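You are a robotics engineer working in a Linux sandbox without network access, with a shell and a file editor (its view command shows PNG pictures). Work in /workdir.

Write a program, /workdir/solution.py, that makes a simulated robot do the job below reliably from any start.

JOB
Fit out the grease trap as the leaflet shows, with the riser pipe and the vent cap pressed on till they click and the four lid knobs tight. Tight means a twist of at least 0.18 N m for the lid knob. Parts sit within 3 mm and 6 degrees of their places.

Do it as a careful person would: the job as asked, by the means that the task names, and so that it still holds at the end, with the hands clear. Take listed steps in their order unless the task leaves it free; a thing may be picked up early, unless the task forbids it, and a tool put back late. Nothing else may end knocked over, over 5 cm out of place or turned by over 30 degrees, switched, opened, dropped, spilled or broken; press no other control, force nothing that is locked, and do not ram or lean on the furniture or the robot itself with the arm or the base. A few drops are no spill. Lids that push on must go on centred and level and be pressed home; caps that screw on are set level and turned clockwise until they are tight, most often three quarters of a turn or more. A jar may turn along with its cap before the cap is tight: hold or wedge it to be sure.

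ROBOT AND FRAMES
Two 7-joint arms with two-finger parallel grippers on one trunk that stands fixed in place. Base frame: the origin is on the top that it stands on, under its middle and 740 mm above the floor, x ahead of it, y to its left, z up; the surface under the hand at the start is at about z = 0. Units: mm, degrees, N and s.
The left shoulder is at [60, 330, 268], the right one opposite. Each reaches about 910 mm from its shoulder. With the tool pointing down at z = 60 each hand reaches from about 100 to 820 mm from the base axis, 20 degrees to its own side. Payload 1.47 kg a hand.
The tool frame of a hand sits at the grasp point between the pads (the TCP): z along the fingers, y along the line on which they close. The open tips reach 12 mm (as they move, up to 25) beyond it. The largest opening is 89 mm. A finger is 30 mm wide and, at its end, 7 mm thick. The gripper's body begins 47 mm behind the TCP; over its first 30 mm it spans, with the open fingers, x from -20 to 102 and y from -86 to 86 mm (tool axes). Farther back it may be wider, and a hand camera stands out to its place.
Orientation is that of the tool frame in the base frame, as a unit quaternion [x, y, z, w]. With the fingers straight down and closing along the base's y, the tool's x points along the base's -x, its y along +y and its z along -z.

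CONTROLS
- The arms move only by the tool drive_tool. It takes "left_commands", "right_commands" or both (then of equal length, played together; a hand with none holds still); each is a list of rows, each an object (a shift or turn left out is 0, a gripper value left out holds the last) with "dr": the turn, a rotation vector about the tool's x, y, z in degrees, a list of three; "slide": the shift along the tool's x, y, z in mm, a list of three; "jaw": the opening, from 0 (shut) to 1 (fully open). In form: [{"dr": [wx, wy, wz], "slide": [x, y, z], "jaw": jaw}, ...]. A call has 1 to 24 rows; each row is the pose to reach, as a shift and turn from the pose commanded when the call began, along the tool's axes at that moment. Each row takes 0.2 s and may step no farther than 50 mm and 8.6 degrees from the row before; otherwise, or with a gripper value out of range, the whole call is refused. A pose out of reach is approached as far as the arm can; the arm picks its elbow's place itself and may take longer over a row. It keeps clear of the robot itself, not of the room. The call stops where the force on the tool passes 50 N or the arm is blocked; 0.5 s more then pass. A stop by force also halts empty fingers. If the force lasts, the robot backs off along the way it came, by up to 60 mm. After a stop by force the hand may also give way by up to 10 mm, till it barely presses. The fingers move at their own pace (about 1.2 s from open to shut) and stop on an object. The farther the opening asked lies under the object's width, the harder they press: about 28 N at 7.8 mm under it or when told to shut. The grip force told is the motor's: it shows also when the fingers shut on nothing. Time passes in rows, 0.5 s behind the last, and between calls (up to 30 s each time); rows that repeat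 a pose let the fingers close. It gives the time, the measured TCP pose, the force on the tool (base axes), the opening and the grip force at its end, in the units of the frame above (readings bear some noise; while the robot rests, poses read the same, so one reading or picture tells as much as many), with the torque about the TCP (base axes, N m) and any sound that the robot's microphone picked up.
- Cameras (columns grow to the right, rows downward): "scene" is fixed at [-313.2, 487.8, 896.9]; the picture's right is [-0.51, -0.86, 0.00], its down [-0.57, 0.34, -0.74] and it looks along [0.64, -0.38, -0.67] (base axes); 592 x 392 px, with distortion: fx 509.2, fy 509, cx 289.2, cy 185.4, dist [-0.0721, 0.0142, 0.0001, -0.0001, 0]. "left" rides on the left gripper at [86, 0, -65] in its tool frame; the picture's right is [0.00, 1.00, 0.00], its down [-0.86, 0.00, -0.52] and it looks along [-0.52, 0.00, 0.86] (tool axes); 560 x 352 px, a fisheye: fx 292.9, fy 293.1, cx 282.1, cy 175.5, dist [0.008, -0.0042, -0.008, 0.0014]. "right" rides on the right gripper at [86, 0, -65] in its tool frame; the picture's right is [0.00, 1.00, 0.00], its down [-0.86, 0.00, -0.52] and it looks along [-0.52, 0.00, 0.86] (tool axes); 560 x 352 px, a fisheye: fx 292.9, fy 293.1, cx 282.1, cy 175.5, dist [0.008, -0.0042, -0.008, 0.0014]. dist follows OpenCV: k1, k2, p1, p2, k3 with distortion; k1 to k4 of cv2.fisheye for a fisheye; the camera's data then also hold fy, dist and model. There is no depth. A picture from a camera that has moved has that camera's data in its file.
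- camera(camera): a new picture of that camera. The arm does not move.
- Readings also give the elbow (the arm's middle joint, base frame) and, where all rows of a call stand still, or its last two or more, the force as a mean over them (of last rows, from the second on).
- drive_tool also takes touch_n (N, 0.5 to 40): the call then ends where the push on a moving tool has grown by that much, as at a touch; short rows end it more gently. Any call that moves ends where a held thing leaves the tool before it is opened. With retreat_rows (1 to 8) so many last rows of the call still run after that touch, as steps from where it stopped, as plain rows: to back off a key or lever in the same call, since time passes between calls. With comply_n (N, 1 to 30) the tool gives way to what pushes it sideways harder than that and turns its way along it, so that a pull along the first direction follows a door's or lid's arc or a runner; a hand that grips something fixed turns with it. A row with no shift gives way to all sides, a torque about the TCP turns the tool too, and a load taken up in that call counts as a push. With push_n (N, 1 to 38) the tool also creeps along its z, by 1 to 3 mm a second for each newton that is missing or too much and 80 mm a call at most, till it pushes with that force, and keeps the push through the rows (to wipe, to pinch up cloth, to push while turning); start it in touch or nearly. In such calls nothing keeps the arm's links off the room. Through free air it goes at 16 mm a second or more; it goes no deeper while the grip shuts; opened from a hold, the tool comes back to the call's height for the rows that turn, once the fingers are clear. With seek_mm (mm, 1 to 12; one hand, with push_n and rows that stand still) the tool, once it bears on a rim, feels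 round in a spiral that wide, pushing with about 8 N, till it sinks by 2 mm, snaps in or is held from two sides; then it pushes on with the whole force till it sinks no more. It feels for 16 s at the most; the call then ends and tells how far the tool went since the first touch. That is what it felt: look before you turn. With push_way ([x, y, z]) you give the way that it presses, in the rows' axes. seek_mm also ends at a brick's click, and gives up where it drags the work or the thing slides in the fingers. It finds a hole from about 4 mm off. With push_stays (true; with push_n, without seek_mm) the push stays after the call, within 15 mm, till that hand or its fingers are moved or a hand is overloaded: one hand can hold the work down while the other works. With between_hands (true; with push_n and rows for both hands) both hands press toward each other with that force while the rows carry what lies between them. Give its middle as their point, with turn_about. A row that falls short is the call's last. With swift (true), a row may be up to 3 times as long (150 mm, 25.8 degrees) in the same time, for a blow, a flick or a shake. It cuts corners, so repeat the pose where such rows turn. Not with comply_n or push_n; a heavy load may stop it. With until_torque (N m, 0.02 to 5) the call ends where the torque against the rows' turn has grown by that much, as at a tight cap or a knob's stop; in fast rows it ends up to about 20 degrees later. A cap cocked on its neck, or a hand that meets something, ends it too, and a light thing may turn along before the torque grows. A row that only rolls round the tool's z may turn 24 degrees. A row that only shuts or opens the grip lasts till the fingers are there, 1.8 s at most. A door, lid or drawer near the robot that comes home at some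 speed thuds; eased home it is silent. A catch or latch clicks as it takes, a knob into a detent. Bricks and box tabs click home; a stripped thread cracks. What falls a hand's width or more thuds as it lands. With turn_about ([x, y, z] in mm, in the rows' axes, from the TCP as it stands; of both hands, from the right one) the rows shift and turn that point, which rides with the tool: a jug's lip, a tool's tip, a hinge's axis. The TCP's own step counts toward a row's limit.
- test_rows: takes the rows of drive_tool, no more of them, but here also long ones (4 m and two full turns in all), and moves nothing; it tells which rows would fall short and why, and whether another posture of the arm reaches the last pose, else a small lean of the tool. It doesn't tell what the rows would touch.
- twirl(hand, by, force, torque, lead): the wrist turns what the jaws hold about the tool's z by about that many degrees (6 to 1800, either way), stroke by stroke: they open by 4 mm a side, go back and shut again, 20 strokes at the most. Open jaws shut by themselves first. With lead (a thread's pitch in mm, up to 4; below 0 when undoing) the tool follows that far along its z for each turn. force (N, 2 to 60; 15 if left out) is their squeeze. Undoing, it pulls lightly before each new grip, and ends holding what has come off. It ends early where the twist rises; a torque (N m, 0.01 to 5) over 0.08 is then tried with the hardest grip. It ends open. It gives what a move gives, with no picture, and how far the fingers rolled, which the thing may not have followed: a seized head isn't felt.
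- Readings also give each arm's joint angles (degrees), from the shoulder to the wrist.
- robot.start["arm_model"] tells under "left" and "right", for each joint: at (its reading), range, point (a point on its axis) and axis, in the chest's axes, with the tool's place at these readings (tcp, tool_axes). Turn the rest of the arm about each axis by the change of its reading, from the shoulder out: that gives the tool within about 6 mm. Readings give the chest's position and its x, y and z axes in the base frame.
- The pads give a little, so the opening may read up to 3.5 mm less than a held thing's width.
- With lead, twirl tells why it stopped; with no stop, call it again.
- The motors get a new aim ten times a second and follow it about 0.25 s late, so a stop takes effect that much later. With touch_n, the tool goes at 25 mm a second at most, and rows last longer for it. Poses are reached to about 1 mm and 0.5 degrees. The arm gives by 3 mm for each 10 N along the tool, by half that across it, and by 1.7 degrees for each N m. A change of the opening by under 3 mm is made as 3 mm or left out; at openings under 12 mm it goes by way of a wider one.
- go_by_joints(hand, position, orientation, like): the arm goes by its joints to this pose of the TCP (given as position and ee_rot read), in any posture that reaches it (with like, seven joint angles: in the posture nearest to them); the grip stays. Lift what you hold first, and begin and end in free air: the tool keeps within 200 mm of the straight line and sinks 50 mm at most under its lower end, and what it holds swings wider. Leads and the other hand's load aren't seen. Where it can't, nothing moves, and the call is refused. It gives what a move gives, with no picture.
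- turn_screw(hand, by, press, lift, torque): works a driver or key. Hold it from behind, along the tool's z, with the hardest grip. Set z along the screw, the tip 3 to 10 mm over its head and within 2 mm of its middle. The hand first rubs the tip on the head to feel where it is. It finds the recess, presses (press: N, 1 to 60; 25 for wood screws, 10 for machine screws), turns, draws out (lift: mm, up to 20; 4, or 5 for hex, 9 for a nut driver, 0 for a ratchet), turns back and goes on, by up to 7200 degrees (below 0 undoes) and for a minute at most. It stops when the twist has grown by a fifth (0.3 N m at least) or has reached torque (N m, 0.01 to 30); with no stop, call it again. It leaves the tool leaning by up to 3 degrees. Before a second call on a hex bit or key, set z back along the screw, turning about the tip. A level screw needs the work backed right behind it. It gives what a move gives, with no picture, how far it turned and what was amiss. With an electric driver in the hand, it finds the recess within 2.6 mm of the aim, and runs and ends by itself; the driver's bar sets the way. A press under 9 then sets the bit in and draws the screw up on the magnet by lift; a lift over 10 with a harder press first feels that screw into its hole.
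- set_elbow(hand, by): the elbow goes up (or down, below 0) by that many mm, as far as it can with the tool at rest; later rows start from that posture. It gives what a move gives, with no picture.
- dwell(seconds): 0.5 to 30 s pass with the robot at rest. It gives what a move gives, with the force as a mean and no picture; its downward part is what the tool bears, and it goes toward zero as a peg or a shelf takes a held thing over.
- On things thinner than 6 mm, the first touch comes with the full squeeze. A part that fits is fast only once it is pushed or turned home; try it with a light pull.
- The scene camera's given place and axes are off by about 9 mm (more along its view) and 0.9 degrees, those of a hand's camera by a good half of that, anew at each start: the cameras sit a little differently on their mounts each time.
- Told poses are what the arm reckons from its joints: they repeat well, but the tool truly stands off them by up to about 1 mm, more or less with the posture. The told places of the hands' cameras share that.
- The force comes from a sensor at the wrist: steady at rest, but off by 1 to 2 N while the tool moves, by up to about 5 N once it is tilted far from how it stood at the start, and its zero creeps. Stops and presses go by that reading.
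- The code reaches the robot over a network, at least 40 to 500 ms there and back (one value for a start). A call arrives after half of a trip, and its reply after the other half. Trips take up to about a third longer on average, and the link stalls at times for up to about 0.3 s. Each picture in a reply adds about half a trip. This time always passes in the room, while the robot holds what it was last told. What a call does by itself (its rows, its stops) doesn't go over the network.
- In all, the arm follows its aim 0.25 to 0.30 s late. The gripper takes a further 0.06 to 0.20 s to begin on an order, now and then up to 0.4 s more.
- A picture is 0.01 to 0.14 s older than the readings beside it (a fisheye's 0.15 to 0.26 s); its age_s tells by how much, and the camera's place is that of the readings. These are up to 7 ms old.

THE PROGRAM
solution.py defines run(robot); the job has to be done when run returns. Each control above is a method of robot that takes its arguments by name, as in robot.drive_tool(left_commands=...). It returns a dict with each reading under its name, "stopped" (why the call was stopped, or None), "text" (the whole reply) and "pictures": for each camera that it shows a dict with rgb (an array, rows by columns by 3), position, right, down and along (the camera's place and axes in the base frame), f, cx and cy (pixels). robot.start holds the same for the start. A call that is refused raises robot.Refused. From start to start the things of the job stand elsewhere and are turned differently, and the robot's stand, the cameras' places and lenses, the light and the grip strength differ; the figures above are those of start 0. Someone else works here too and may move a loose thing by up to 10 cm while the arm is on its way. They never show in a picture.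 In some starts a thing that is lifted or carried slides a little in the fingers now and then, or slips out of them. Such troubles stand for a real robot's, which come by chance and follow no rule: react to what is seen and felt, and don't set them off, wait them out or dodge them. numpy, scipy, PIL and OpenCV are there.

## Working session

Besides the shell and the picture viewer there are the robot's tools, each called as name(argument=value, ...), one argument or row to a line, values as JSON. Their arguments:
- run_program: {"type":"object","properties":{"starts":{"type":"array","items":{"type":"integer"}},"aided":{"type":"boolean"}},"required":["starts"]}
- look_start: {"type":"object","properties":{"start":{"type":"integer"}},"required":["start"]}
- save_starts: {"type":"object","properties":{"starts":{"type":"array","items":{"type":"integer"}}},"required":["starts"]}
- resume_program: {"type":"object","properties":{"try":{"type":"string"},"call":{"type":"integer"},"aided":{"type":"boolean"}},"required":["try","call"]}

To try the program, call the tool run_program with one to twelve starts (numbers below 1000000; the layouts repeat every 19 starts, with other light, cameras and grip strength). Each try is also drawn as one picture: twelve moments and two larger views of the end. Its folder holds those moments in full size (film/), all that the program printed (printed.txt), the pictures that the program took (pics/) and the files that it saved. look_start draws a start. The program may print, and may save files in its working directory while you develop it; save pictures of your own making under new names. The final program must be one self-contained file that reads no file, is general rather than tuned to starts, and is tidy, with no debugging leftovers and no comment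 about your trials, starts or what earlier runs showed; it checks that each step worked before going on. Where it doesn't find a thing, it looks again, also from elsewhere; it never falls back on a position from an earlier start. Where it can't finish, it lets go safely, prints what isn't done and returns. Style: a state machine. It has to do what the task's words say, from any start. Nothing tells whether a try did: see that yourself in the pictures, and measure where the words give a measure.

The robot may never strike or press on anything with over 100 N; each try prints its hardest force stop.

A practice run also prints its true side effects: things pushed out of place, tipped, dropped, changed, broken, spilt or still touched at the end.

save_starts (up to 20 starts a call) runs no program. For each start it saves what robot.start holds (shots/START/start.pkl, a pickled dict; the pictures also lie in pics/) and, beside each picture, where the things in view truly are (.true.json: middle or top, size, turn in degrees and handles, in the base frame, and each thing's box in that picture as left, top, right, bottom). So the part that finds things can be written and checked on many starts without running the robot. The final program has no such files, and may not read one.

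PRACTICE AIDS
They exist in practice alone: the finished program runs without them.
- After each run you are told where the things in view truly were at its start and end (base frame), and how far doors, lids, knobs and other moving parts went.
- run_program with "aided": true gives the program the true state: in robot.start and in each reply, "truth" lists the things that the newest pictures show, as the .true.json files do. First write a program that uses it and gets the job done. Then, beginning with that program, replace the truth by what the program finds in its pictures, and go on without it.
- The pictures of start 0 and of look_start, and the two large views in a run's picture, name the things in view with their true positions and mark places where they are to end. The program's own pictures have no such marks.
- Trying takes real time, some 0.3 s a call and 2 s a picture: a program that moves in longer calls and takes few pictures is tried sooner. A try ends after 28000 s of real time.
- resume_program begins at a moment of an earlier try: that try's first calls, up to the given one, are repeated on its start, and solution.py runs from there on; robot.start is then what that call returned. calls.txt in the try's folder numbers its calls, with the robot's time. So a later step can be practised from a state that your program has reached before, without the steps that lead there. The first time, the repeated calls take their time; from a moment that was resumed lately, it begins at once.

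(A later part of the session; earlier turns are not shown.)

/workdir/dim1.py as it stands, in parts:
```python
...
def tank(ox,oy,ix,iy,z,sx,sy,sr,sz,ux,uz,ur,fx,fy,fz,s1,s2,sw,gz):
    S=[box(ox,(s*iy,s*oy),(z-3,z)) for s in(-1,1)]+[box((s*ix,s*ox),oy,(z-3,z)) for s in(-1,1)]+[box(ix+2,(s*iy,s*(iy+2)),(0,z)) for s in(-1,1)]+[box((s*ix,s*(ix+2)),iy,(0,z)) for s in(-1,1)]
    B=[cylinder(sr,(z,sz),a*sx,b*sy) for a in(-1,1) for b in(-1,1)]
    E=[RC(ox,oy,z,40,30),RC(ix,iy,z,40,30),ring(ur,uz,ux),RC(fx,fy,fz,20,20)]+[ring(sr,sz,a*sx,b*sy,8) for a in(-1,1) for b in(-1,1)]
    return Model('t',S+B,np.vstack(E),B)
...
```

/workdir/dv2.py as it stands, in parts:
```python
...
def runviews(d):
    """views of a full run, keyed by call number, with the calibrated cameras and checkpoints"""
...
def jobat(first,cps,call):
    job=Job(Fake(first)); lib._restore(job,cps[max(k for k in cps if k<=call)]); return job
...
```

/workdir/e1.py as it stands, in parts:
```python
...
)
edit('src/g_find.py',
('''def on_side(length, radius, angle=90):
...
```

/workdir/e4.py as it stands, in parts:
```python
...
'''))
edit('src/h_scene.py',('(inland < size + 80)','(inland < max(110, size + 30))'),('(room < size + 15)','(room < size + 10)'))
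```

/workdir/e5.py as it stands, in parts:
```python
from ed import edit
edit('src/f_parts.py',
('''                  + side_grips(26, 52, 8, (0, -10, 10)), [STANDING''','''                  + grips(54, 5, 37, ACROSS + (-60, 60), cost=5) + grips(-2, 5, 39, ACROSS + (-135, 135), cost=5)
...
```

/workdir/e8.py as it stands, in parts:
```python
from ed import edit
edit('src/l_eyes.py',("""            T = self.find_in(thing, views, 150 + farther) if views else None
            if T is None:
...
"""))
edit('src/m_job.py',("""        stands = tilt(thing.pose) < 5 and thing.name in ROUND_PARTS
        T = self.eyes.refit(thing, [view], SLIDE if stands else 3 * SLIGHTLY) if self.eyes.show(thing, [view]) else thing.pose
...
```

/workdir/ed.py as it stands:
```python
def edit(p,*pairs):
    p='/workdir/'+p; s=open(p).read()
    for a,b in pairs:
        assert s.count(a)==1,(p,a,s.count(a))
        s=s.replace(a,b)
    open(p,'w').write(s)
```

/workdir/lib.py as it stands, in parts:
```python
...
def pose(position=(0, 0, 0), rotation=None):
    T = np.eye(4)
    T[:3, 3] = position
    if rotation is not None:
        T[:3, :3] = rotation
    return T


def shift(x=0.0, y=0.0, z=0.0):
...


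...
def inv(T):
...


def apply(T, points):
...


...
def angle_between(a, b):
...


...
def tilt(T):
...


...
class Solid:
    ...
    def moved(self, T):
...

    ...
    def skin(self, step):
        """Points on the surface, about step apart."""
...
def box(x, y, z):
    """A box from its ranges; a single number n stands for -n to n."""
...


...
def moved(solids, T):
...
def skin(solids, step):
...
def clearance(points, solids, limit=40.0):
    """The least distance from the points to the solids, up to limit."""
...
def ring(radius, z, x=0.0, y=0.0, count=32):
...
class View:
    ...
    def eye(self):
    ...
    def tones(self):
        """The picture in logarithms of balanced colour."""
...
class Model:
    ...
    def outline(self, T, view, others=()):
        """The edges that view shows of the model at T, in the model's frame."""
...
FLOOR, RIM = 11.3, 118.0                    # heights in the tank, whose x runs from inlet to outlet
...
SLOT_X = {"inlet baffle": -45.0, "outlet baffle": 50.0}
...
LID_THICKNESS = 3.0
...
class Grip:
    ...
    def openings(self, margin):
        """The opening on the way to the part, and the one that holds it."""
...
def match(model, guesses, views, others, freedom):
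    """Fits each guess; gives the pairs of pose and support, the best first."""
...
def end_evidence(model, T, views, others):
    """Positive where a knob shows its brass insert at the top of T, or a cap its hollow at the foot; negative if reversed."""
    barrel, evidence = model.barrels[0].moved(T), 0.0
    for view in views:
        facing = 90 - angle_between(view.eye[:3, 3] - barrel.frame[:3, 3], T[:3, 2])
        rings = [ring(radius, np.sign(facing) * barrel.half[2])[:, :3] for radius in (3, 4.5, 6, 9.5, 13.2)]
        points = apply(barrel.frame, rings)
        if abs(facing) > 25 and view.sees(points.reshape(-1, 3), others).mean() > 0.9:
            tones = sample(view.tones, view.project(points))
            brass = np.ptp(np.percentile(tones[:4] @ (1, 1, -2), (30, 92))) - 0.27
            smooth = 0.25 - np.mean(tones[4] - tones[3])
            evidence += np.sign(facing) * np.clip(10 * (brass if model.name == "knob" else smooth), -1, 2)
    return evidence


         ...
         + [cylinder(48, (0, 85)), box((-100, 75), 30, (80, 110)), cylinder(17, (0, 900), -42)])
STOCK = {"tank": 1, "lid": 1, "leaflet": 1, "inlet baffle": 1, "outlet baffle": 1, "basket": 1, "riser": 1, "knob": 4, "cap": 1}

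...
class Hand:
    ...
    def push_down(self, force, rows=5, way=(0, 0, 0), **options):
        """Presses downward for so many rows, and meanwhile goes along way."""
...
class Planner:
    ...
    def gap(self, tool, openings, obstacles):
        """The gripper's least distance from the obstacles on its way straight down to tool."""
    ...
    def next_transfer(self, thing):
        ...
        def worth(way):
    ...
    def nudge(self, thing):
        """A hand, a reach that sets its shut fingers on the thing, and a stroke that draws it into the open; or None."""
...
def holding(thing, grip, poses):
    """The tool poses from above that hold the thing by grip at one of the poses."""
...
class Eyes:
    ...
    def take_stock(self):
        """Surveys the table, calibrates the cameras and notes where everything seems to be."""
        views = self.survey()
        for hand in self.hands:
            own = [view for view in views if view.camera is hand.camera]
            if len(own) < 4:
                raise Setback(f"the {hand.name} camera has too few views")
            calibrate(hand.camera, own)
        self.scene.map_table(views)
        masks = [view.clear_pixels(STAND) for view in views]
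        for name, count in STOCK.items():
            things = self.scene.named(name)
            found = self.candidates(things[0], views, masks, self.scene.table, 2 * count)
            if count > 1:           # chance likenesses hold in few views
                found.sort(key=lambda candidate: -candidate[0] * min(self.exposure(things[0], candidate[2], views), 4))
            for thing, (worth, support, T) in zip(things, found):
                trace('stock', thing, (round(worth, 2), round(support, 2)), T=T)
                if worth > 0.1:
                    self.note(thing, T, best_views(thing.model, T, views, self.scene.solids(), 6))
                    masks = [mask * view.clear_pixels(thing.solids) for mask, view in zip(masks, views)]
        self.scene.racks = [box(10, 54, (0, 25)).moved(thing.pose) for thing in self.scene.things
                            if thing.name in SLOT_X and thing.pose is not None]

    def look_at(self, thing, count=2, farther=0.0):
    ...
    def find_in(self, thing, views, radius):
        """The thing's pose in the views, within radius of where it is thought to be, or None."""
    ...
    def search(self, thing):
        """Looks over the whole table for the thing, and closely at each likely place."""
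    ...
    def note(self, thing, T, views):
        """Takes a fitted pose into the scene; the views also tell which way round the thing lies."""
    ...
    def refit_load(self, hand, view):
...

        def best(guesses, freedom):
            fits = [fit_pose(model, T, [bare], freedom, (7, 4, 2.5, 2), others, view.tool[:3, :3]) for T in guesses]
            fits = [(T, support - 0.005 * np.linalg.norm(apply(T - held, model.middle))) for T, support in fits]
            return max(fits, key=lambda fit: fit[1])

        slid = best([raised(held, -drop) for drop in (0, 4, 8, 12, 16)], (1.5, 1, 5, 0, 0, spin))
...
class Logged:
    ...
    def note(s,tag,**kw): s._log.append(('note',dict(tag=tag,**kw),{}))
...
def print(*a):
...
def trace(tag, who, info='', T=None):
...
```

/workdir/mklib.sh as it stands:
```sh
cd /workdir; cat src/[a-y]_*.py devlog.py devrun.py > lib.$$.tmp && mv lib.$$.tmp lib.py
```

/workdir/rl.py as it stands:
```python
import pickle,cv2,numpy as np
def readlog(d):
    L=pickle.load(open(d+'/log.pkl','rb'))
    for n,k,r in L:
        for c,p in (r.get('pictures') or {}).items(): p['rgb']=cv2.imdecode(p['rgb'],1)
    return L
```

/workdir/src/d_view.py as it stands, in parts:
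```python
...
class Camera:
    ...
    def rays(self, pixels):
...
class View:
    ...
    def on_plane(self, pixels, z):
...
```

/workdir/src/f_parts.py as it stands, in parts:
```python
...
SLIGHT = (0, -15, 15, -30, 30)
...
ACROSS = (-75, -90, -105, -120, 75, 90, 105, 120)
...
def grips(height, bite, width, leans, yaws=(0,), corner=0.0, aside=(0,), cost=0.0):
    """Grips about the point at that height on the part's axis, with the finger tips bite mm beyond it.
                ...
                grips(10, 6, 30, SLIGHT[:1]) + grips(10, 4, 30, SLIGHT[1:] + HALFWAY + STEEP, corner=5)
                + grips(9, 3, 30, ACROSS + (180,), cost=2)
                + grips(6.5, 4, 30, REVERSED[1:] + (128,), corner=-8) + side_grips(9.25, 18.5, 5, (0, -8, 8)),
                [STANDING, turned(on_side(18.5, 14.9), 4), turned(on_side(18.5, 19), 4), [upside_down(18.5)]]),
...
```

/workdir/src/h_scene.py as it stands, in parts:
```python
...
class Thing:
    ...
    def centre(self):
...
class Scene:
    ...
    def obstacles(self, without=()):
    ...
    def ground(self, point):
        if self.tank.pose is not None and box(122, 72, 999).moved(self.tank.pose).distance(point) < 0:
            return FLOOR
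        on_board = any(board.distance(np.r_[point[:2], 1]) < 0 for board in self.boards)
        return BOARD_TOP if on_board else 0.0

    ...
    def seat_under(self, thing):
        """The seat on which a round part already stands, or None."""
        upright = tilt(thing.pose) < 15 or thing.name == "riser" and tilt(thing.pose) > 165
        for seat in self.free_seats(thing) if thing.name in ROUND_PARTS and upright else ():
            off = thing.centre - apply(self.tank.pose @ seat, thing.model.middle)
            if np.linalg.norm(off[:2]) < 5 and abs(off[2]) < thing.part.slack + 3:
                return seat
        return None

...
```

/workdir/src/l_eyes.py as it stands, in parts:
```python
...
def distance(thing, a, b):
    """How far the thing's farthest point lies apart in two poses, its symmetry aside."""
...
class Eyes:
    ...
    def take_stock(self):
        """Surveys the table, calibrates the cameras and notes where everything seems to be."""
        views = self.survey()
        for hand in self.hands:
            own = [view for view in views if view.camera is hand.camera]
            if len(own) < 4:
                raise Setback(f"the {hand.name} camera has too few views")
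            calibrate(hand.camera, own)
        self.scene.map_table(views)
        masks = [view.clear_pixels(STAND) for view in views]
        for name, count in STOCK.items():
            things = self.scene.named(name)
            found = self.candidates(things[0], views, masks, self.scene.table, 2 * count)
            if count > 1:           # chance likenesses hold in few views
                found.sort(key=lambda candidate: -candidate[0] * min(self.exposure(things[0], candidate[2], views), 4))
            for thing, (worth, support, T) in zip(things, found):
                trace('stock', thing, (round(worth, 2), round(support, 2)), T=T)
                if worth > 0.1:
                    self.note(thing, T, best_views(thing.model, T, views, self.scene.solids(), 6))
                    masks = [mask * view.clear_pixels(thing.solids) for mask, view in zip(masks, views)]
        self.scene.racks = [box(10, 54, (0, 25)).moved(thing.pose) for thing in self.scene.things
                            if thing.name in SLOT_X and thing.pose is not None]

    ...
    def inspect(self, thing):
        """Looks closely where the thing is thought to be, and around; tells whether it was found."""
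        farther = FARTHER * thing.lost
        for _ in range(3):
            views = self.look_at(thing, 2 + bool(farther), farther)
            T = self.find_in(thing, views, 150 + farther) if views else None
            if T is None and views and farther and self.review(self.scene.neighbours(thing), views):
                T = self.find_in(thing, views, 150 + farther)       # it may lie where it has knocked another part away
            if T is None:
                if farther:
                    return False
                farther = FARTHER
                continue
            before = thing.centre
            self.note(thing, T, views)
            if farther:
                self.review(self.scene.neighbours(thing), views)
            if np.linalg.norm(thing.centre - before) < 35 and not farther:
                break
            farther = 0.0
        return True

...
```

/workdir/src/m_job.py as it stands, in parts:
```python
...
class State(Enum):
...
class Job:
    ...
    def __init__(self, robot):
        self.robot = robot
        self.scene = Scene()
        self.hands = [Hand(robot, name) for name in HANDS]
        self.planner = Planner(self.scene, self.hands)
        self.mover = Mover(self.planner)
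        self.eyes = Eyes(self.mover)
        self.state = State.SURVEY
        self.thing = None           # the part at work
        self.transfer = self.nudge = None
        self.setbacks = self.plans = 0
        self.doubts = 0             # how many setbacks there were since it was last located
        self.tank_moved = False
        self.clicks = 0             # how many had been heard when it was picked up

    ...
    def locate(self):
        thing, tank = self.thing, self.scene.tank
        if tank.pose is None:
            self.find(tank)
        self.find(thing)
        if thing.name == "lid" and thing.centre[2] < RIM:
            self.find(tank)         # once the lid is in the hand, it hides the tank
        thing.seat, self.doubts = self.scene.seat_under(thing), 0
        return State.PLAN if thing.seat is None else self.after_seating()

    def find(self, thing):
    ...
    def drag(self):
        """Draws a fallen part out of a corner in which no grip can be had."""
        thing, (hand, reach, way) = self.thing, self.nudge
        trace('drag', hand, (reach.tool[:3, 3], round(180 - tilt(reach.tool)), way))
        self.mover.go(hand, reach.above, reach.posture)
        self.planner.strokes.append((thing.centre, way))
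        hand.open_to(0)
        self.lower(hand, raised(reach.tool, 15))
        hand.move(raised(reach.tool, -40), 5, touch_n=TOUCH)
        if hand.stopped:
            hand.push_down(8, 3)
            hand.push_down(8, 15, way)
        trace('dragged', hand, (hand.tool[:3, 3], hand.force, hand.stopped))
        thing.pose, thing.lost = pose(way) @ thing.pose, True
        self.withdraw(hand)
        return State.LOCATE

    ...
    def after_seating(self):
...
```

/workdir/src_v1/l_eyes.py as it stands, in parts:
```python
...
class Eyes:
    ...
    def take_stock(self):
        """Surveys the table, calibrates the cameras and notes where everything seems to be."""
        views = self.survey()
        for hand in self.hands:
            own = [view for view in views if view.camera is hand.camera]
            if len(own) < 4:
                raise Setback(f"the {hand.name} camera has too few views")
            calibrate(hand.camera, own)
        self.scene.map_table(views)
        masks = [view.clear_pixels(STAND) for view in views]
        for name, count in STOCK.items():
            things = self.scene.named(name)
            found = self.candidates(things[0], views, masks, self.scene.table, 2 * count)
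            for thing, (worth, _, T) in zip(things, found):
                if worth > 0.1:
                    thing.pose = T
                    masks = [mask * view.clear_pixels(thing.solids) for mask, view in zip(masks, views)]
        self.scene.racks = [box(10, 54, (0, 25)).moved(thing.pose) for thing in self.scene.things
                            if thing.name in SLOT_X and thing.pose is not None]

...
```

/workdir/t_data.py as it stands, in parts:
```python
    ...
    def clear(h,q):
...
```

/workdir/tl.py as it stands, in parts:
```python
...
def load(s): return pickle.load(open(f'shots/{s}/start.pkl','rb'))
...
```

View /workdir/v.png

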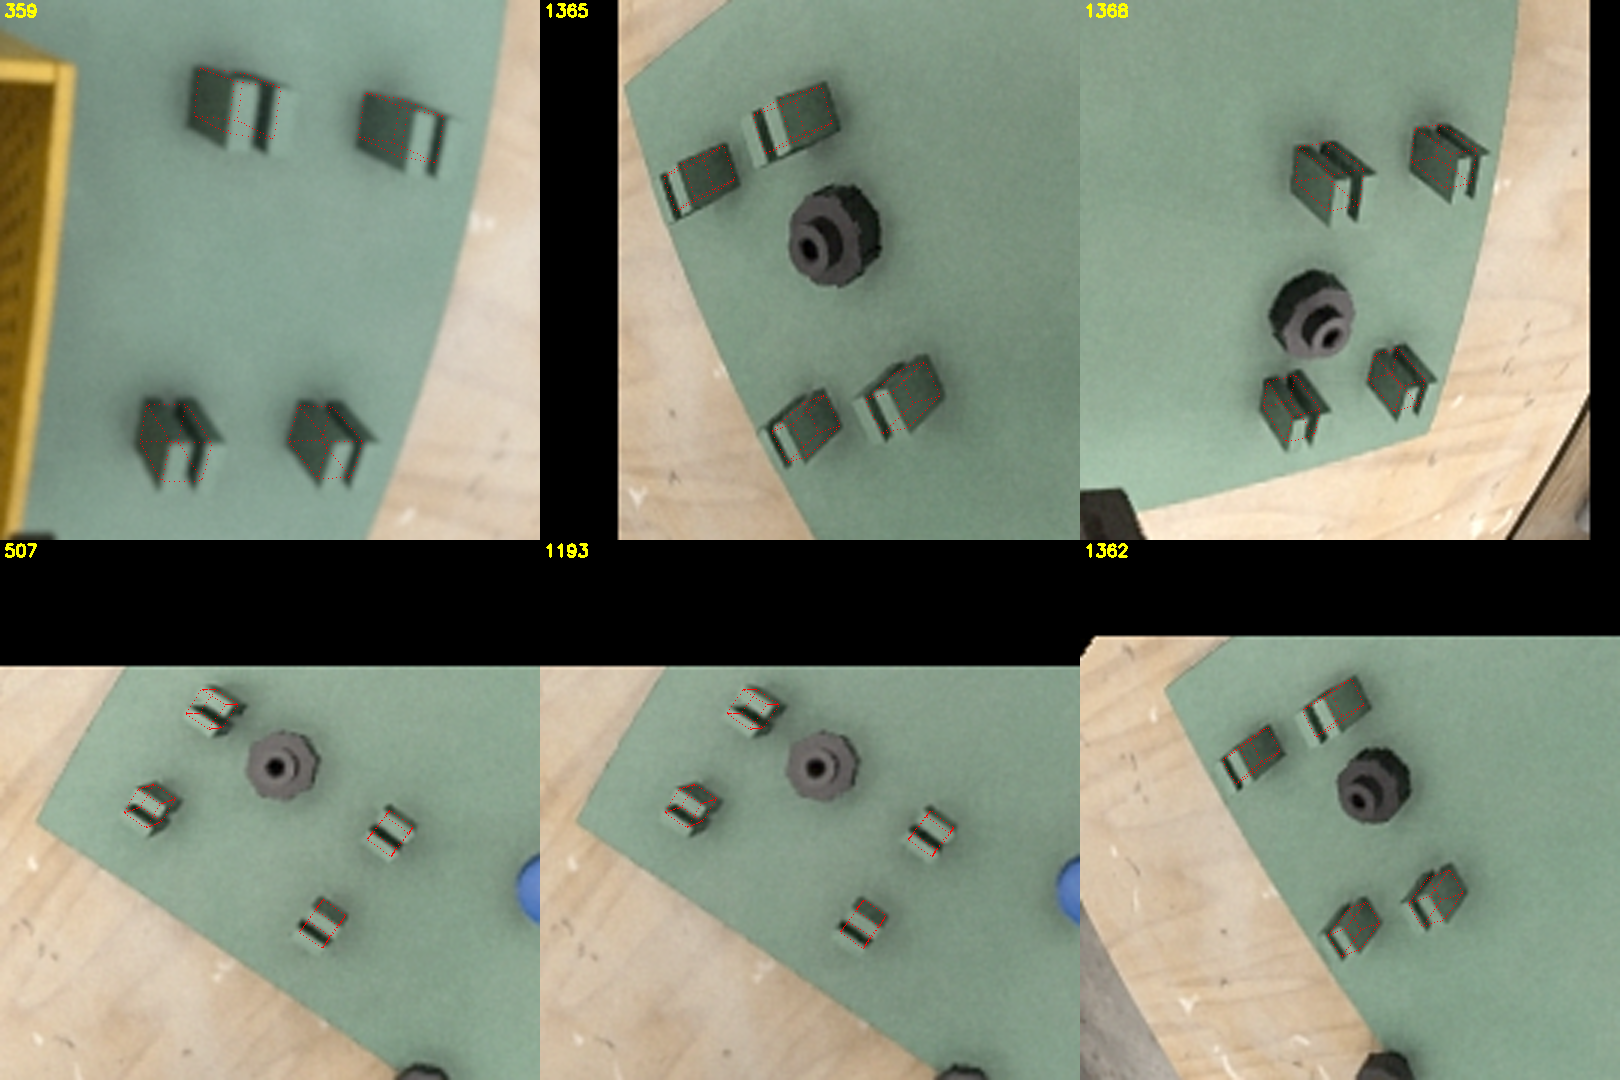

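```bash
cd /workdir; cp lib.py lib_old.py; cat > e9.py <<'E'
from ed import edit
edit('src/g_find.py',
('''    barrel, evidence = model.barrels[0].moved(T), 0.0
    for view in views:
        facing = 90 - angle_between(view.eye[:3, 3] - barrel.frame[:3, 3], T[:3, 2])
        rings = [ring(radius, np.sign(facing) * barrel.half[2])[:, :3] for radius in (3, 4.5, 6, 9.5, 13.2)]
        points = apply(barrel.frame, rings)
''','''    barrel, evidence = model.barrels[0].moved(T), 0.0
    for view in views:
        facing = 90 - angle_between(view.eye[:3, 3] - barrel.frame[:3, 3], T[:3, 2])
        rings = [ring(radius, np.sign(facing) * barrel.half[2])[:, :3] for radius in (4.5, 5, 9.5, 13.2)]
        points = apply(barrel.frame, rings)
'''),
('''            brass = np.ptp(np.percentile(tones[:4] @ (1, 1, -2), (30, 92))) - 0.27
            smooth = 0.25 - np.mean(tones[4] - tones[3])
''','''            brass = np.percentile(tones[:2] @ (1, 1, -2), 70) - np.median(tones[2] @ (1, 1, -2)) - 0.1
            smooth = 0.25 - np.mean(tones[3] - tones[2])
'''))
edit('src/l_eyes.py',
('''        self.scene.racks = [box(10, 54, (0, 25)).moved(thing.pose) for thing in self.scene.things
                            if thing.name in SLOT_X and thing.pose is not None]
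''','''        self.scene.racks = [post for thing in self.scene.things if thing.name in SLOT_X and thing.pose is not None
                            for post in moved(RACK, thing.pose)]
'''),
('''            fits = [(T, support - 0.005 * np.linalg.norm(apply(T - held, model.middle))) for T, support in fits]
            return max(fits, key=lambda fit: fit[1])
''','''            return max(((T, worth(T, support)) for T, support in fits), key=lambda fit: fit[1])
'''),
('''        def best(guesses, freedom):
''','''        def worth(T, support):
            """Less than the support for a pose that lies far off or hides more of the load."""
            shown = len(model.outline(T, bare, others)) / (0.8 * len(model.outline(held, bare, others)) + 1)
            return support * min(shown, 1) - 0.005 * np.linalg.norm(apply(T - held, model.middle))

        def best(guesses, freedom):
'''))
edit('src/h_scene.py',
('''STOCK = {''','''RACK = [box(9, (s * 35, s * 54), (0, 26)) for s in (-1, 1)]        # the posts between which a baffle stands on its board
STOCK = {'''))
E
PYTHONPATH=. python3 e9.py; sh mklib.sh; grep -n "def box" -A8 src/b_shapes.py; grep -n "on_plane" src/*; cat devrun.py | head -90
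python3 - <<'E'
import glob,re,numpy as np
D=[]
for f in glob.glob('runs/04[5-9]*/trace.txt')+glob.glob('runs/05*/trace.txt'):
    for l in open(f):
        m=re.search(r'(\d+) refit (closed )?tank \(([\d.]+), \(?([\d.]+)\)?, ([\d.]+)\)',l)
        if m: D.append((float(m[5]),float(m[3]),f[5:17],m[1],bool(m[2])))
D.sort(reverse=True); print(len(D)); print(D[:22]); print(sorted(D,key=lambda d:d[1])[:22])
E
```

```text
53:def box(x, y, z):
54-    """A box from its ranges; a single number n stands for -n to n."""
55-    low, high = np.array([(-r, r) if np.isscalar(r) else sorted(r) for r in (x, y, z)], float).T
56-    return Solid(pose((low + high) / 2), (high - low) / 2)
57-
58-
59-def cylinder(radius, z, x=0.0, y=0.0):
60-    return Solid(shift(x, y, (z[0] + z[1]) / 2), np.array([radius, radius, (z[1] - z[0]) / 2]), True)
61-
src/d_view.py:60:    def on_plane(self, pixels, z):


import os, time, traceback, builtins
def print(*a):
    with open('trace.txt','a') as f: builtins.print(*a,file=f)
    if not str(a[0]).startswith(('  ','[')): builtins.print(*a)
_G = {}
NM = {'grease trap tank':'tank','inlet baffle':'inlet baffle','outlet baffle':'outlet baffle','strainer basket':'basket','trap lid':'lid','riser pipe':'riser','lid knob':'knob','vent cap':'cap','leaflet':'leaflet'}
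def _last(key):
    for n,k,r in reversed(_G['robot']._log):
        if r.get(key) is not None: return r[key]
def trace(tag, who, info='', T=None):
    rb=_G.get('robot')
    if rb is None: return
    calls=_G.get('base',0)+sum(1 for n,k,r in rb._log if n not in('start','note'))
    if tag=='state':
        print('[%d t%.0f cpu%.0f] %s %s'%(calls,_last('time_s'),time.process_time(),who.state.name,who.thing.name if who.thing else ''))
        if _G.get('save',True):
            hs=[who]+who.hands
            for h in hs: h.robot=None
            _G.setdefault('cps',{})[calls]=_pickle.dumps(_plain(who))
            for h in hs: h.robot=rb
        if who.state.name==_G.get('stop'): who.state=State.FINISH
        return
    if tag=='plan':
        p=who; print('   plan',p.thing.name,p.hand.name,'lean',p.grip.lean,'w',p.grip.width,'cost %.1f (%.1f %.1f)'%(p.cost,p.pick.cost,p.place.cost),'op',p.pick.opening,p.place.opening,'seat+%d'%p.release if p.seat is not None else 'spot',p.goal[:3,3].round(),'tilt %d'%tilt(p.goal)); return
    extra=''
    if tag in('twirl','twist'):
        yaw=lambda:[(t['yaw'],t['centre'][2]) for t in (_last('truth') or []) if 'knob' in t['name'] and np.linalg.norm(who.tool[:2,3]-t['centre'][:2])<15]
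        extra=str(yaw())
        if tag=='twist':
            if not _G.get('probe'): return
            who.open_to(0); ms=[]
            for k in range(8):
                who.drive([{'dr':[0,0,0.75]},{'dr':[0,0,1.5]}]); ms.append(round(who.moment[2],2))
            extra+=' %s mean %.2f then %s'%(ms,np.mean(ms[2:]),yaw())
    if T is not None:
        name=who.name.replace('closed ',''); C=apply(T,MODELS[name].middle); extra='at %s t%.1f'%(C.round(1),tilt(T))
        tr=[t for t in (_last('truth') or []) if NM.get(t['name'])==name]
        if tr:
            t=min(tr,key=lambda t:np.linalg.norm(C-t['centre'])); extra+=' err %s true t%s'%((C-t['centre']).round(1),t['tilt'])
            if name not in ROUND_PARTS: extra+=' dyaw %.1f'%wrap(bearing(T)-t['yaw'],180 if name not in('tank','lid') else 360)
    print('   %d'%calls,tag,who.name,str(info).replace('np.float64',''),extra)
def _plain(job):
    sc=job.scene; idx=lambda t: None if t not in sc.things else sc.things.index(t)
    tr=job.transfer
    return dict(things=[dict(vars(t),model=t.name) for t in sc.things],scene={k:v for k,v in vars(sc).items() if k in('table','bare')},
        solids={k:[(s.frame,s.half,s.round) for s in getattr(sc,k)] for k in('boards','racks','clutter')},
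        hands=[dict({k:v for k,v in vars(h).items() if k not in('robot','arm','camera','load')},load=idx(h.load),mount=h.camera.mount,gains=h.camera.gains) for h in job.hands],
        job={k:v for k,v in vars(job).items() if isinstance(v,(int,float,str,bool))},state=job.state.name,thing=idx(job.thing),surveys=job.eyes.surveys,
        transfer=tr and dict(thing=idx(tr.thing),hand=job.hands.index(tr.hand),grip=vars(tr.grip),pick=vars(tr.pick),place=vars(tr.place),seat=tr.seat,release=tr.release))
def _restore(job,d):
    sc=job.scene; th=lambda i: None if i is None else sc.things[i]
    sc.things=sc.things[:len(d['things'])]
    for t,v in zip(sc.things,d['things']): vars(t).update({k:x for k,x in v.items() if k!='clicked'},model=MODELS[v['model']])
    vars(sc).update(d['scene']); vars(sc).update({k:[Solid(*s) for s in v] for k,v in d['solids'].items()})
    for h,v in zip(job.hands,d['hands']):
        v=dict(v); h.camera.mount,h.camera.gains=v.pop('mount'),v.pop('gains'); vars(h).update(v,load=th(v['load']))
    vars(job).update(d['job']); job.state=State[d['state']]; job.thing=th(d['thing']); job.eyes.surveys=d['surveys']; t=d['transfer']
    job.transfer=t and Transfer(th(t.get('thing',d['thing'])),job.hands[t['hand']],Grip(**t['grip']),Reach(**t['pick']),Reach(**t['place']),t['seat'],t.get('release',0))
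def run(robot):
    np.set_printoptions(suppress=True,precision=2,linewidth=170)
    rb=_G['robot']=Logged(robot); cfg=eval(open('/workdir/cfg.txt').read()); _G.update(cfg)
    if cfg.get('resumes'): cfg['resume']=min(cfg['resumes'],key=lambda r:np.abs(np.array(r[2])-[robot.start['time_s'],*robot.start['right_position'],*robot.start['left_position']]).sum())[:2]
    try:
        if cfg.get('resume'):
            d,call=cfg['resume']; _G['base']=call; first=_pickle.load(open(f'/workdir/runs/{d}/first.pkl','rb')); rb.start=first
            open('base.txt','w').write(str(call))
            _G['cps']={k:v for k,v in _pickle.load(open(f'/workdir/runs/{d}/cps.pkl','rb')).items() if k<=call}
        _pickle.dump(rb.start,open('first.pkl','wb'))
        job=Job(rb)
        if cfg.get('resume'): _restore(job,_pickle.loads(_G['cps'][call]))
        if cfg.get('hook'): exec(open('/workdir/'+cfg['hook']).read(),dict(globals(),job=job,rb=rb))
        else: job.run()
    except Exception: traceback.print_exc(); print(traceback.format_exc())
    finally:
        rb.save(); _pickle.dump(_G.get('cps',{}),open('cps.pkl','wb'))
1232
[(12.9, 0.4, '051_start217', '408', False), (6.3, 0.43, '051_start217', '432', False), (5.3, 0.55, '050_start202', '529', True), (4.8, 0.52, '049_start191', '479', True), (4.7, 0.76, '051_start217', '436', False), (4.5, 0.58, '050_start202', '489', True), (4.5, 0.43, '050_start202', '505', True), (4.4, 0.51, '050_start202', '509', True), (4.2, 0.46, '050_start202', '525', True), (4.1, 0.64, '049_start193', '417', True), (4.1, 0.49, '049_start193', '401', True), (4.1, 0.42, '049_start191', '463', True), (3.8, 0.63, '047_start171', '351', True), (3.8, 0.47, '050_start200', '655', True), (3.7, 0.59, '049_start184', '119', False), (3.7, 0.51, '049_start189', '324',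 True), (3.7, 0.43, '045_start137', '174', False), (3.6, 0.32, '047_start171', '331', True), (3.5, 0.77, '051_start218', '740', True), (3.5, 0.55, '050_start207', '1108', True), (3.5, 0.43, '050_start202', '485', True), (3.4, 0.75, '045_start139', '581', False)]
[(1.2, 0.1, '050_start200', '721', True), (3.3, 0.21, '050_start200', '741', True), (3.6, 0.32, '047_start171', '331', True), (1.1, 0.32, '047_start171', '339', True), (2.1, 0.34, '049_start184', '103', False), (1.8, 0.34, '050_start207', '1098', True), (0.5, 0.34, '047_start171', '335', True), (2.1, 0.35, '049_start191', '300', True), (1.4, 0.36, '047_start168', '303', True), (2.5, 0.37, '051_start214', '1414', True), (2.5, 0.37, '050_start203', '197', False), (3.1, 0.39, '051_start217', '428', False), (0.5, 0.39, '051_start214', '1410', True), (12.9, 0.4, '051_start217', '408', False), (1.9, 0.4, '049_start184', '301', True), (1.8, 0.4, '045_start134', '224', False), (1.4, 0.4, '051_start215', '110', False), (0.5, 0.4, '051_start217', '412', False), (0.5, 0.4, '050_start205', '171', False), (0.4, 0.4, '051_start217', '416', False), (0.4, 0.4, '051_start211', '554', True), (2.1, 0.41, '049_start191', '304', True)]
```

```bash
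cd /workdir; sed -n 50,72p src/d_view.py; cat > e9.py <<'E'
from ed import edit
edit('src/l_eyes.py',
('''        if T is None:
            raise TankMoved''','''        if T is None or distance(tank, T, tank.pose) > 8:
            raise TankMoved'''),
('''            for thing, (worth, support, T) in zip(things, found):
                trace('stock', thing, (round(worth, 2), round(support, 2)), T=T)
''','''            for thing, (worth, _, T) in zip(things, found):
                trace('stock', thing, (round(worth, 2), round(_, 2)), T=T)
'''))
edit('src/h_scene.py',
('''        upright = tilt(thing.pose) < 15 or thing.name == "riser" and tilt(thing.pose) > 165
''','''        upright = min(tilt(thing.pose), 180 - tilt(thing.pose)) < 7 if thing.name == "riser" else tilt(thing.pose) < 15
'''))
edit('src/m_job.py',
('''        self.doubts = 0             # how many setbacks there were since it was last located
''','''        self.doubts = 0             # how many setbacks there were since it was last located
        self.found_seated = False   # whether it stood on its seat then
'''),
('''        self.setbacks = self.plans = 0
        self.planner.refused.clear()
''','''        self.setbacks = self.plans = 0
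        self.found_seated = False
        self.planner.refused.clear()
'''),
('''        thing.seat, self.doubts = self.scene.seat_under(thing), 0
        return State.PLAN if thing.seat is None else self.after_seating()
''','''        # A part that could not be fastened as it stood on its seat is taken off and put on anew.
        thing.seat = None if self.found_seated else self.scene.seat_under(thing)
        self.found_seated, self.doubts = thing.seat is not None, 0
        return self.after_seating() if self.found_seated else State.PLAN
'''),
('''        if hand.stopped:
            hand.push_down(8, 3)
''','''        swept = apply(hand.tool, hand.skin(8)) + np.linspace(0, 1, 3)[:, None, None] * way
        if hand.stopped and clearance(swept, self.scene.obstacles([thing])) > 0:
            hand.push_down(8, 3)
'''))
edit('src/f_parts.py',
('''                + grips(9, 3, 30, ACROSS + (180,), cost=2)
''','''                + grips(10, 4, 30, SLIGHT[:3], aside=(-7, 7, -11, 11)) + grips(9, 3, 30, ACROSS + (180,), cost=2)
'''))
E
PYTHONPATH=. python3 e9.py; sh mklib.sh; cat > k2.py <<'E'
from dv2 import *
import sys
def plan(d,call):
    V,cps,R,first=runviews('runs/'+d); job=jobat(first,cps,call); th=job.thing; t0=time.time()
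    job.scene.racks=[p for r in job.scene.racks for p in moved(RACK,r.frame@shift(z=-12.5))] if len(job.scene.racks)==2 else job.scene.racks
    print(d,call,job.state,th.name,th.centre.round(),round(tilt(th.pose)),'in tank frame',apply(inv(job.scene.tank.pose),th.centre).round())
    p=job.planner.next_transfer(th)
    print('  ->',p and (p.hand.name,p.grip.lean,p.grip.width,round(p.cost,1),p.seat is not None),'%.0fs'%(time.time()-t0))
    if not p:
        n=job.planner.nudge(th); print('  nudge',n and (n[0].name,n[2].round(),round(180-tilt(n[1].tool))),'%.0fs'%(time.time()-t0))
    return job
if __name__=='__main__':
    for a in sys.argv[1:]:
        d,c=a.split(':'); plan(d,int(c))
E
grep -n "PLAN cap\|plan cap\|drag" runs/051_start216/trace.txt runs/051_start217/trace.txt | tail -32 | cut -c1-150; grep -n "PLAN outlet\|plan outlet\|drag\|inspect outlet" runs/051_start218/trace.txt | sed 's/\[(.*)\] at/[..] at/' | cut -c1-150 | head -30;  grep "PLAN knob" runs/051_start21[06]/trace.txt | head -30
```

```text
        self.camera, self.rgb, self.tool, self.opening = camera, rgb, tool, opening
        self.gripper = moved(fingers(opening) + PALM[:1] + list(load), tool)

    @property
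    def eye(self):
        return self.tool @ self.camera.mount

    def project(self, points):
        return self.camera.pixels(apply(inv(self.eye), points))

    def on_plane(self, pixels, z):
        eye = self.eye
        way = self.camera.rays(np.asarray(pixels, float)) @ eye[:3, :3].T
        return eye[:3, 3] + way * (z - eye[2, 3]) / way[..., 2:]

    def sees(self, points, solids=(), grow=1.5):
        """Which points are in the picture and hidden neither by the gripper nor by the solids."""
        seen = self.camera.covers(self.project(points))
        for solid in [*self.gripper, *solids]:
            seen[seen] = ~solid.hides(points[seen], self.eye[:3, 3], grow)
        return seen

    def clear_pixels(self, solids=(), z=0.0):
runs/051_start216/trace.txt:132:   748 dragged left (array([352.5,  56.1,  38.2]), array([ 0.9, -2.2,  7.8]), '') 
runs/051_start216/trace.txt:300:[1422 t2831 cpu492] PLAN cap
runs/051_start216/trace.txt:301:   plan cap right lean 0 w 30 cost 6.9 (2.1 4.3) op 49 41 seat+0 [ 335. -301.  126.] tilt 0
runs/051_start216/trace.txt:316:[1455 t2896 cpu495] PLAN cap
runs/051_start216/trace.txt:318:   1455 drag left (array([ 368.84, -186.37,  164.07]), 0, array([45.,  0.,  0.])) 
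runs/051_start216/trace.txt:319:   1464 dragged left (array([ 412.7, -188.3,  164.5]), array([-2.9,  0.5,  7.3]), '') 
runs/051_start216/trace.txt:323:[1483 t2966 cpu511] PLAN cap
runs/051_start216/trace.txt:325:   1483 drag left (array([ 412.27, -185.34,  164.07]), 0, array([ 3.44, -8.31,  0.  ])) 
runs/051_start216/trace.txt:326:   1489 dragged left (array([ 417.2, -193.2,  164.5]), array([-1.7,  3.8,  7.8]), '') 
runs/051_start216/trace.txt:330:[1508 t3019 cpu522] PLAN cap
runs/051_start216/trace.txt:336:[1523 t3050 cpu530] PLAN cap
runs/051_start216/trace.txt:342:[1538 t3081 cpu538] PLAN cap
runs/051_start216/trace.txt:348:[1553 t3111 cpu546] PLAN cap
runs/051_start216/trace.txt:354:[1568 t3142 cpu554] PLAN cap
runs/051_start216/trace.txt:360:[1583 t3172 cpu562] PLAN cap
runs/051_start216/trace.txt:361:   plan cap right lean 0 w 30 cost 9.7 (4.9 4.3) op 49 41 seat+0 [ 335. -301.  126.] tilt 0
runs/051_start217/trace.txt:105:   200 drag left (array([ 466.44, -145.25,   82.78]), 0, array([ 41.57, -17.22,   0.  ])) 
runs/051_start217/trace.txt:106:   206 dragged left (array([ 494.7, -167.1,   32.8]), array([-24. ,   8.5,   6.9]), '') 
runs/051_start217/trace.txt:113:   229 drag left (array([ 464.65, -180.22,   40.92]), 25, array([  8.42, -20.33,   0.  ])) 
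runs/051_start217/trace.txt:122:   256 drag left (array([ 466.19, -179.61,   37.72]), 0, array([9., 0., 0.])) 
runs/051_start217/trace.txt:131:   283 drag left (array([ 464.98, -180.18,   40.92]), 25, array([6.36, 6.36, 0.  ])) 
runs/051_start217/trace.txt:307:[636 t1623 cpu236] PLAN cap
runs/051_start217/trace.txt:308:   plan cap right lean 0 w 30 cost 6.5 (2.6 3.9) op 49 41 seat+0 [ 343. -245.  127.] tilt 0
runs/051_start217/trace.txt:322:[666 t1681 cpu240] PLAN cap
runs/051_start217/trace.txt:329:[681 t1719 cpu256] PLAN cap
runs/051_start217/trace.txt:336:[696 t1756 cpu272] PLAN cap
runs/051_start217/trace.txt:343:[711 t1793 cpu288] PLAN cap
runs/051_start217/trace.txt:350:[726 t1828 cpu303] PLAN cap
runs/051_start217/trace.txt:357:[741 t1864 cpu319] PLAN cap
runs/051_start217/trace.txt:364:[756 t1900 cpu333] PLAN cap
runs/051_start217/trace.txt:371:[771 t1936 cpu349] PLAN cap
runs/051_start217/trace.txt:378:[786 t1972 cpu363] PLAN cap
99:   201 inspect outlet baffle [..] at [407.2 195.6  57. ] t0.0
100:[201 t430 cpu80] PLAN outlet baffle
101:   plan outlet baffle left lean 0 w 12 cost 10.6 (1.2 7.9) op 31 19 seat+0 [ 335. -211.   13.] tilt 0
112:   228 inspect outlet baffle [..] at [ 320.9 -176.1   56.3] t89.3
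113:   234 inspect outlet baffle [..] at [ 321.1 -177.    56.3] t89.3
114:[234 t506 cpu91] PLAN outlet baffle
116:   234 drag left (array([ 350.39, -174.69,  127.71]), 0, array([9., 0., 0.])) 
117:   243 dragged left (array([ 356.8, -175. ,   91.6]), array([-5.3,  6.3,  8.1]), '') 
119:   256 inspect outlet baffle [..] at [ 319.  -180.    72.9] t83.4
120:   317 inspect outlet baffle [..] at [ 706.1 -669.5   49. ] t0.0
121:   327 inspect outlet baffle [..] at [ 318.1 -175.    54. ] t88.3
122:   333 inspect outlet baffle [..] at [ 318.6 -175.4   54. ] t88.3
123:[333 t686 cpu113] PLAN outlet baffle
125:   333 drag left (array([ 347.95, -174.51,  129.25]), 25, array([-45.,   0.,   0.])) 
126:   341 dragged left (array([ 348.3, -174.3,   89.5]), array([-0.6,  0.2,  0.2]), '') 
128:   353 inspect outlet baffle [..] at [ 278.1 -174.5   54. ] t88.3
129:   413 inspect outlet baffle [..] at [ 313.2 -185.    41.9] t68.8
131:   419 inspect outlet baffle [..] at [ 313.9 -185.2   41.9] t68.8
132:[419 t853 cpu132] PLAN outlet baffle
134:   419 drag left (array([ 339.77, -164.04,  128.15]), 25, array([-45.,   0.,   0.])) 
135:   428 dragged left (array([ 305.8, -165. ,   89. ]), array([14. , -7.5,  5.1]), '') 
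137:   441 inspect outlet baffle [..] at [ 319.5 -172.4   51.5] t90.4
138:   447 inspect outlet baffle [..] at [ 318.1 -174.5   55.5] t90.7
139:[447 t921 cpu141] PLAN outlet baffle
141:   447 drag left (array([ 347.49, -174.43,  125.35]), 0, array([15.56, 15.56,  0.  ])) 
142:   453 dragged left (array([ 360.8, -161.5,   82.5]), array([-3.9, -1.2,  6.5]), '') 
144:   466 inspect outlet baffle [..] at [ 318.8 -174.9   54.2] t90.0
145:   472 inspect outlet baffle [..] at [ 318.  -174.7   54.2] t90.0
146:[472 t980 cpu150] PLAN outlet baffle
150:   484 inspect outlet baffle [..] at [ 318.3 -174.1   55. ] t90.2
runs/051_start210/trace.txt:[1077 t1945 cpu264] PLAN knob
runs/051_start210/trace.txt:[1208 t2179 cpu295] PLAN knob
runs/051_start210/trace.txt:[1242 t2255 cpu311] PLAN knob
runs/051_start210/trace.txt:[1367 t2501 cpu349] PLAN knob
runs/051_start210/trace.txt:[1388 t2547 cpu361] PLAN knob
runs/051_start210/trace.txt:[1409 t2594 cpu371] PLAN knob
runs/051_start210/trace.txt:[1431 t2631 cpu384] PLAN knob
runs/051_start210/trace.txt:[1453 t2685 cpu396] PLAN knob
runs/051_start210/trace.txt:[1475 t2738 cpu409] PLAN knob
runs/051_start210/trace.txt:[1507 t2811 cpu423] PLAN knob
runs/051_start216/trace.txt:[902 t1773 cpu271] PLAN knob
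runs/051_start216/trace.txt:[942 t1860 cpu283] PLAN knob
runs/051_start216/trace.txt:[1054 t2090 cpu332] PLAN knob
runs/051_start216/trace.txt:[1066 t2114 cpu340] PLAN knob
runs/051_start216/trace.txt:[1094 t2178 cpu359] PLAN knob
runs/051_start216/trace.txt:[1106 t2205 cpu372] PLAN knob
runs/051_start216/trace.txt:[1181 t2349 cpu400] PLAN knob
runs/051_start216/trace.txt:[1378 t2723 cpu457] PLAN knob
runs/051_start216/trace.txt:[1394 t2766 cpu477] PLAN knob
runs/051_start216/trace.txt:[1415 t2817 cpu487] PLAN knob
```

```bash
cd /workdir; grep -n "rays\b\|\.rays(" src/* | head -5; OMP_NUM_THREADS=1 python3 k2.py 051_start208:699 051_start216:1455 051_start216:1508 051_start217:666 051_start209:89 & OMP_NUM_THREADS=1 python3 k2.py 051_start218:234 051_start218:472 051_start217:310; wait; sed -n '316,362p' runs/051_start216/trace.txt | grep inspect | sed 's/\[(.*)\] at/[..] at/'
```

```text
src/d_view.py:27:    def rays(self, pixels):
src/d_view.py:62:        way = self.camera.rays(np.asarray(pixels, float)) @ eye[:3, :3].T
src/d_view.py:76:        way = self.camera.rays(grid) @ eye[:3, :3].T
src/d_view.py:211:            pairs = [(matches[:, k].astype(int), camera.rays(matches[:, 2 + 2 * k:4 + 2 * k])) for k in (0, 1)]
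src/d_view.py:217:            for index, rays in pairs:
051_start218 234 State.DRAG outlet baffle [ 321. -177.   56.] 89 in tank frame [ 16. -14.  56.]
  -> None 0s
  nudge ('left', array([9., 0., 0.]), 0) 1s
051_start218 472 State.LOCATE outlet baffle [ 318. -175.   54.] 90 in tank frame [ 14. -17.  54.]
  -> None 0s
  nudge ('left', array([45.,  0.,  0.]), 25) 1s
051_start217 310 State.LOCATE inlet baffle [ 482. -143.    4.] 87 in tank frame [-16. 147.   4.]
  -> None 0s
  nudge ('left', array([  8., -20.,   0.]), 25) 2s
051_start208 699 State.LOCATE cap [ 347. -177.  130.] 3 in tank frame [ 19.  11. 130.]
  -> None 2s
  nudge None 12s
051_start216 1455 State.DRAG cap [ 369. -186.  129.] 2 in tank frame [-24.  34. 129.]
  -> ('right', 0, 30, np.float64(10.0), True) 2s
051_start216 1508 State.LOCATE cap [ 418. -195.  129.] 2 in tank frame [-16.  84. 129.]
  -> ('right', 0, 30, np.float64(9.9), True) 2s
051_start217 666 State.LOCATE cap [333.  -1.   9.] 180 in tank frame [-154.  -24.    9.]
  -> None 1s
  nudge None 7s
051_start209 89 State.PRESS riser [ 331. -149.   85.] 12 in tank frame [89. -3. 85.]
  -> ('left', 0, 37, np.float64(8.0), True) 1s
   1477 inspect cap [..] at [ 412.4 -186.4  129.5] t1.2
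   1483 inspect cap [..] at [ 412.3 -185.3  129.1] t1.6
   1502 inspect cap [..] at [ 417.8 -194.4  129.6] t0.7
   1508 inspect cap [..] at [ 418.5 -195.1  129.1] t1.6
   1517 inspect cap [..] at [ 417.5 -194.7  129.1] t1.6
   1523 inspect cap [..] at [ 418.3 -195.5  129.1] t1.6
   1532 inspect cap [..] at [ 417.8 -194.8  129.1] t1.6
   1538 inspect cap [..] at [ 418.3 -195.5  129.1] t1.6
   1547 inspect cap [..] at [ 417.8 -194.3  129.7] t1.2
   1553 inspect cap [..] at [ 418.4 -195.4  129.1] t1.6
   1562 inspect cap [..] at [ 417.7 -194.6  129.1] t1.6
   1568 inspect cap [..] at [ 418.4 -195.2  129.1] t1.6
   1577 inspect cap [..] at [ 417.7 -194.7  129.6] t0.6
   1583 inspect cap [..] at [ 417.8 -194.7  130.4] t0.9
```

```bash
cd /workdir; cat > e9.py <<'E'
from ed import edit
edit('src/d_view.py',
('''    def on_plane(self, pixels, z):
        eye = self.eye
        way = self.camera.rays(np.asarray(pixels, float)) @ eye[:3, :3].T
        return eye[:3, 3] + way * (z - eye[2, 3]) / way[..., 2:]

''',''))
edit('src/h_scene.py',
('''        if self.tank.pose is not None and box(122, 72, 999).moved(self.tank.pose).distance(point) < 0:
            return FLOOR
''','''        if self.tank.name == "closed tank" and box(135, 96, (RIM - 10, 999)).moved(self.tank.pose).distance(point) < 0:
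            return RIM + LID_THICKNESS
        if self.tank.pose is not None and box(122, 72, 999).moved(self.tank.pose).distance(point) < 0:
            return FLOOR
'''))
E
PYTHONPATH=. python3 e9.py; sh mklib.sh; grep -n "def fingers" -B12 -A22 src/*.py | cut -d- -f3- | head -60; python3 - <<'E'
from k2 import *
V,cps,R,first=runviews('runs/051_start208'); job=jobat(first,cps,690); th=job.thing
T=job.eyes.find_in(th,[V[k] for k in V if k<=693][-3:],260); print(apply(T,th.model.middle),tilt(T)); job.eyes.note(th,T,[])
T=job.eyes.find_in(th,[V[k] for k in V if k<=699][-2:],150); print(apply(T,th.model.middle),tilt(T)); job.eyes.note(th,T,[])
P=job.planner; sol=job.scene.obstacles([th])
for lean in (0,15,-15,30,-30,38,-38,45,-45):
  for a in (0,-7,7,-11,11,-13,13):
    g=grips(10,4,30,(lean,),aside=(a,))[0]
    best=max(P.gap(t,g.openings(9),sol) for t in holding(th,g,[th.pose]))
    if best>0: print(lean,a,round(best,1))
E
```

```text
# The gripper, in its tool frame
# ---------------------------------------------------------------------------

FULL_OPENING = 88.9
NOMINAL_MOUNT = shift(86, 0, -65) @ turn(y=-31.2) @ turn(z=90)


def tip_depth(opening):
    """How far the finger tips reach beyond the TCP; they swing on 55 mm links."""
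    return float(np.sqrt(55 ** 2 - (opening / 2 - 8.5) ** 2) - 29.8)


src/b_shapes.py:147:def fingers(opening):
    inner, tip = opening / 2, tip_depth(opening)
    knuckle = np.interp(opening, (0, 40, 89), (54, 71, 87))
    solids = []
    for s in (-1, 1):
        solids += [box(16, (s * inner, s * (inner + 7.5)), (tip - 14, tip)),
                   box(16, (s * inner, s * (inner + 14)), (tip - 42, tip - 14)),
                   box(14, (s * inner, s * (inner + 25)), (tip - 75, tip - 42)),
                   box(11, (s * inner, s * (inner + 37)), (tip - 75, tip - 51)),
                   box(9, (s * inner, s * knuckle), (tip - 100, tip - 59))]
    return solids


PALM = [box(24, 54, (-160, -46)), box(31, 42, (-100, -52)), box(38, 42, (-160, -100)), box((-62, -31), 19, (-122, -82)),
        rod((37, 0, -125), (86, 0, -92), 7), cylinder(53, (-250, -160)), box(15, 16, (-28, 2)).moved(NOMINAL_MOUNT)]
[ 347.48 -176.91  130.25] 0.0
[ 347.48 -177.3   130.25] 0.0
0 -13 0.2
0 13 0.2
```

```bash
cd /workdir; head -5 dv.py; cat > k3.py <<'E'
import sys,re,glob
if sys.argv[1]=='old':
    import lib_old; sys.modules['lib']=lib_old
from dv2 import *
res={}
for d in sorted(glob.glob('runs/047*')+glob.glob('runs/050*')):
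    V,cps,R,first=runviews(d); prev=0
    for l in open(d+'/trace.txt'):
        m=re.match(r'\s*\[?(\d+) (\w+) (\w+)',l)
        if not m: continue
        c=int(m[1])
        if m[2]=='inspect' and m[3] in('knob','cap') and c>prev:
            ks=[k for k in V if prev<k<=c]
            p=re.search(r'at \[([^\]]+)\].*err \[([^\]]+)\] true t([\d.]+)',l)
            if len(ks)==2 and p and np.linalg.norm(np.array(p[2].split(),float))<15:
                job=jobat(first,cps,c-1); th=job.thing
                if th.name==m[3]:
                    true=np.array(p[1].split(),float)-np.array(p[2].split(),float)
                    th.pose=pose(true-th.model.middle+(3,-2,0)); th.lost=False
                    T=job.eyes.find_in(th,[V[k] for k in ks],40)
                    res[d[5:],c,th.name]=(float(p[3]),None if T is None else (round(tilt(T)),round(float(np.linalg.norm(apply(T,th.model.middle)-true)),1)))
        prev=c
pickle.dump(res,open('k3_%s.pkl'%sys.argv[1],'wb'))
print(sys.argv[1],len(res),'bad:',[(k,v) for k,v in res.items() if v[1] is None or abs(v[1][0]-v[0])>20 or v[1][1]>4])
E
(OMP_NUM_THREADS=1 python3 k3.py old &  OMP_NUM_THREADS=1 python3 k3.py new; wait)
```

```text
import os; os.system('sh /workdir/mklib.sh')
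from lib import *
from rl import readlog
import builtins,lib; print=lib.print=builtins.print
import pickle,time,sys
new 199 bad: [(('047_start163', 326, 'cap'), (180.0, (18, 5.0))), (('047_start163', 360, 'cap'), (180.0, (8, 2.8))), (('047_start169', 237, 'knob'), (55.0, (24, 3.0))), (('047_start169', 568, 'knob'), (55.0, (0, 3.1))), (('047_start169', 745, 'knob'), (55.0, (22, 2.0))), (('050_start199', 475, 'knob'), (90.0, (55, 1.6))), (('050_start199', 501, 'knob'), (90.0, (55, 1.6))), (('050_start199', 516, 'knob'), (90.0, (55, 1.5))), (('050_start199', 531, 'knob'), (90.0, (55, 1.7))), (('050_start199', 546, 'knob'), (90.0, (55, 1.7))), (('050_start199', 576, 'knob'), (90.0, (55, 1.6))), (('050_start199', 591, 'knob'), (90.0, (55, 1.6))), (('050_start199', 606, 'knob'), (90.0, (55, 1.5))), (('050_start205', 543, 'knob'), (55.0, (28, 4.6))), (('050_start205', 549, 'knob'), (55.0, (18, 2.9)))]
old 199 bad: [(('047_start162', 132, 'knob'), (90.0, (3, 5.0))), (('047_start163', 294, 'cap'), (180.0, (13, 4.6))), (('047_start163', 326, 'cap'), (180.0, (18, 5.0))), (('047_start163', 360, 'cap'), (180.0, (8, 2.8))), (('047_start169', 237, 'knob'), (55.0, (24, 3.6))), (('047_start169', 568, 'knob'), (55.0, (17, 3.9))), (('047_start169', 745, 'knob'), (55.0, (22, 3.3))), (('050_start199', 475, 'knob'), (90.0, (55, 1.6))), (('050_start199', 501, 'knob'), (90.0, (55, 1.6))), (('050_start199', 516, 'knob'), (90.0, (55, 1.5))), (('050_start199', 531, 'knob'), (90.0, (55, 1.7))), (('050_start199', 546, 'knob'), (90.0, (55, 1.7))), (('050_start199', 576, 'knob'), (90.0, (55, 1.6))), (('050_start199', 591, 'knob'), (90.0, (55, 1.6))), (('050_start199', 606, 'knob'), (90.0, (55, 1.5))), (('050_start205', 543, 'knob'), (55.0, (28, 4.6))), (('050_start205', 549, 'knob'), (55.0, (18, 2.9)))]
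```

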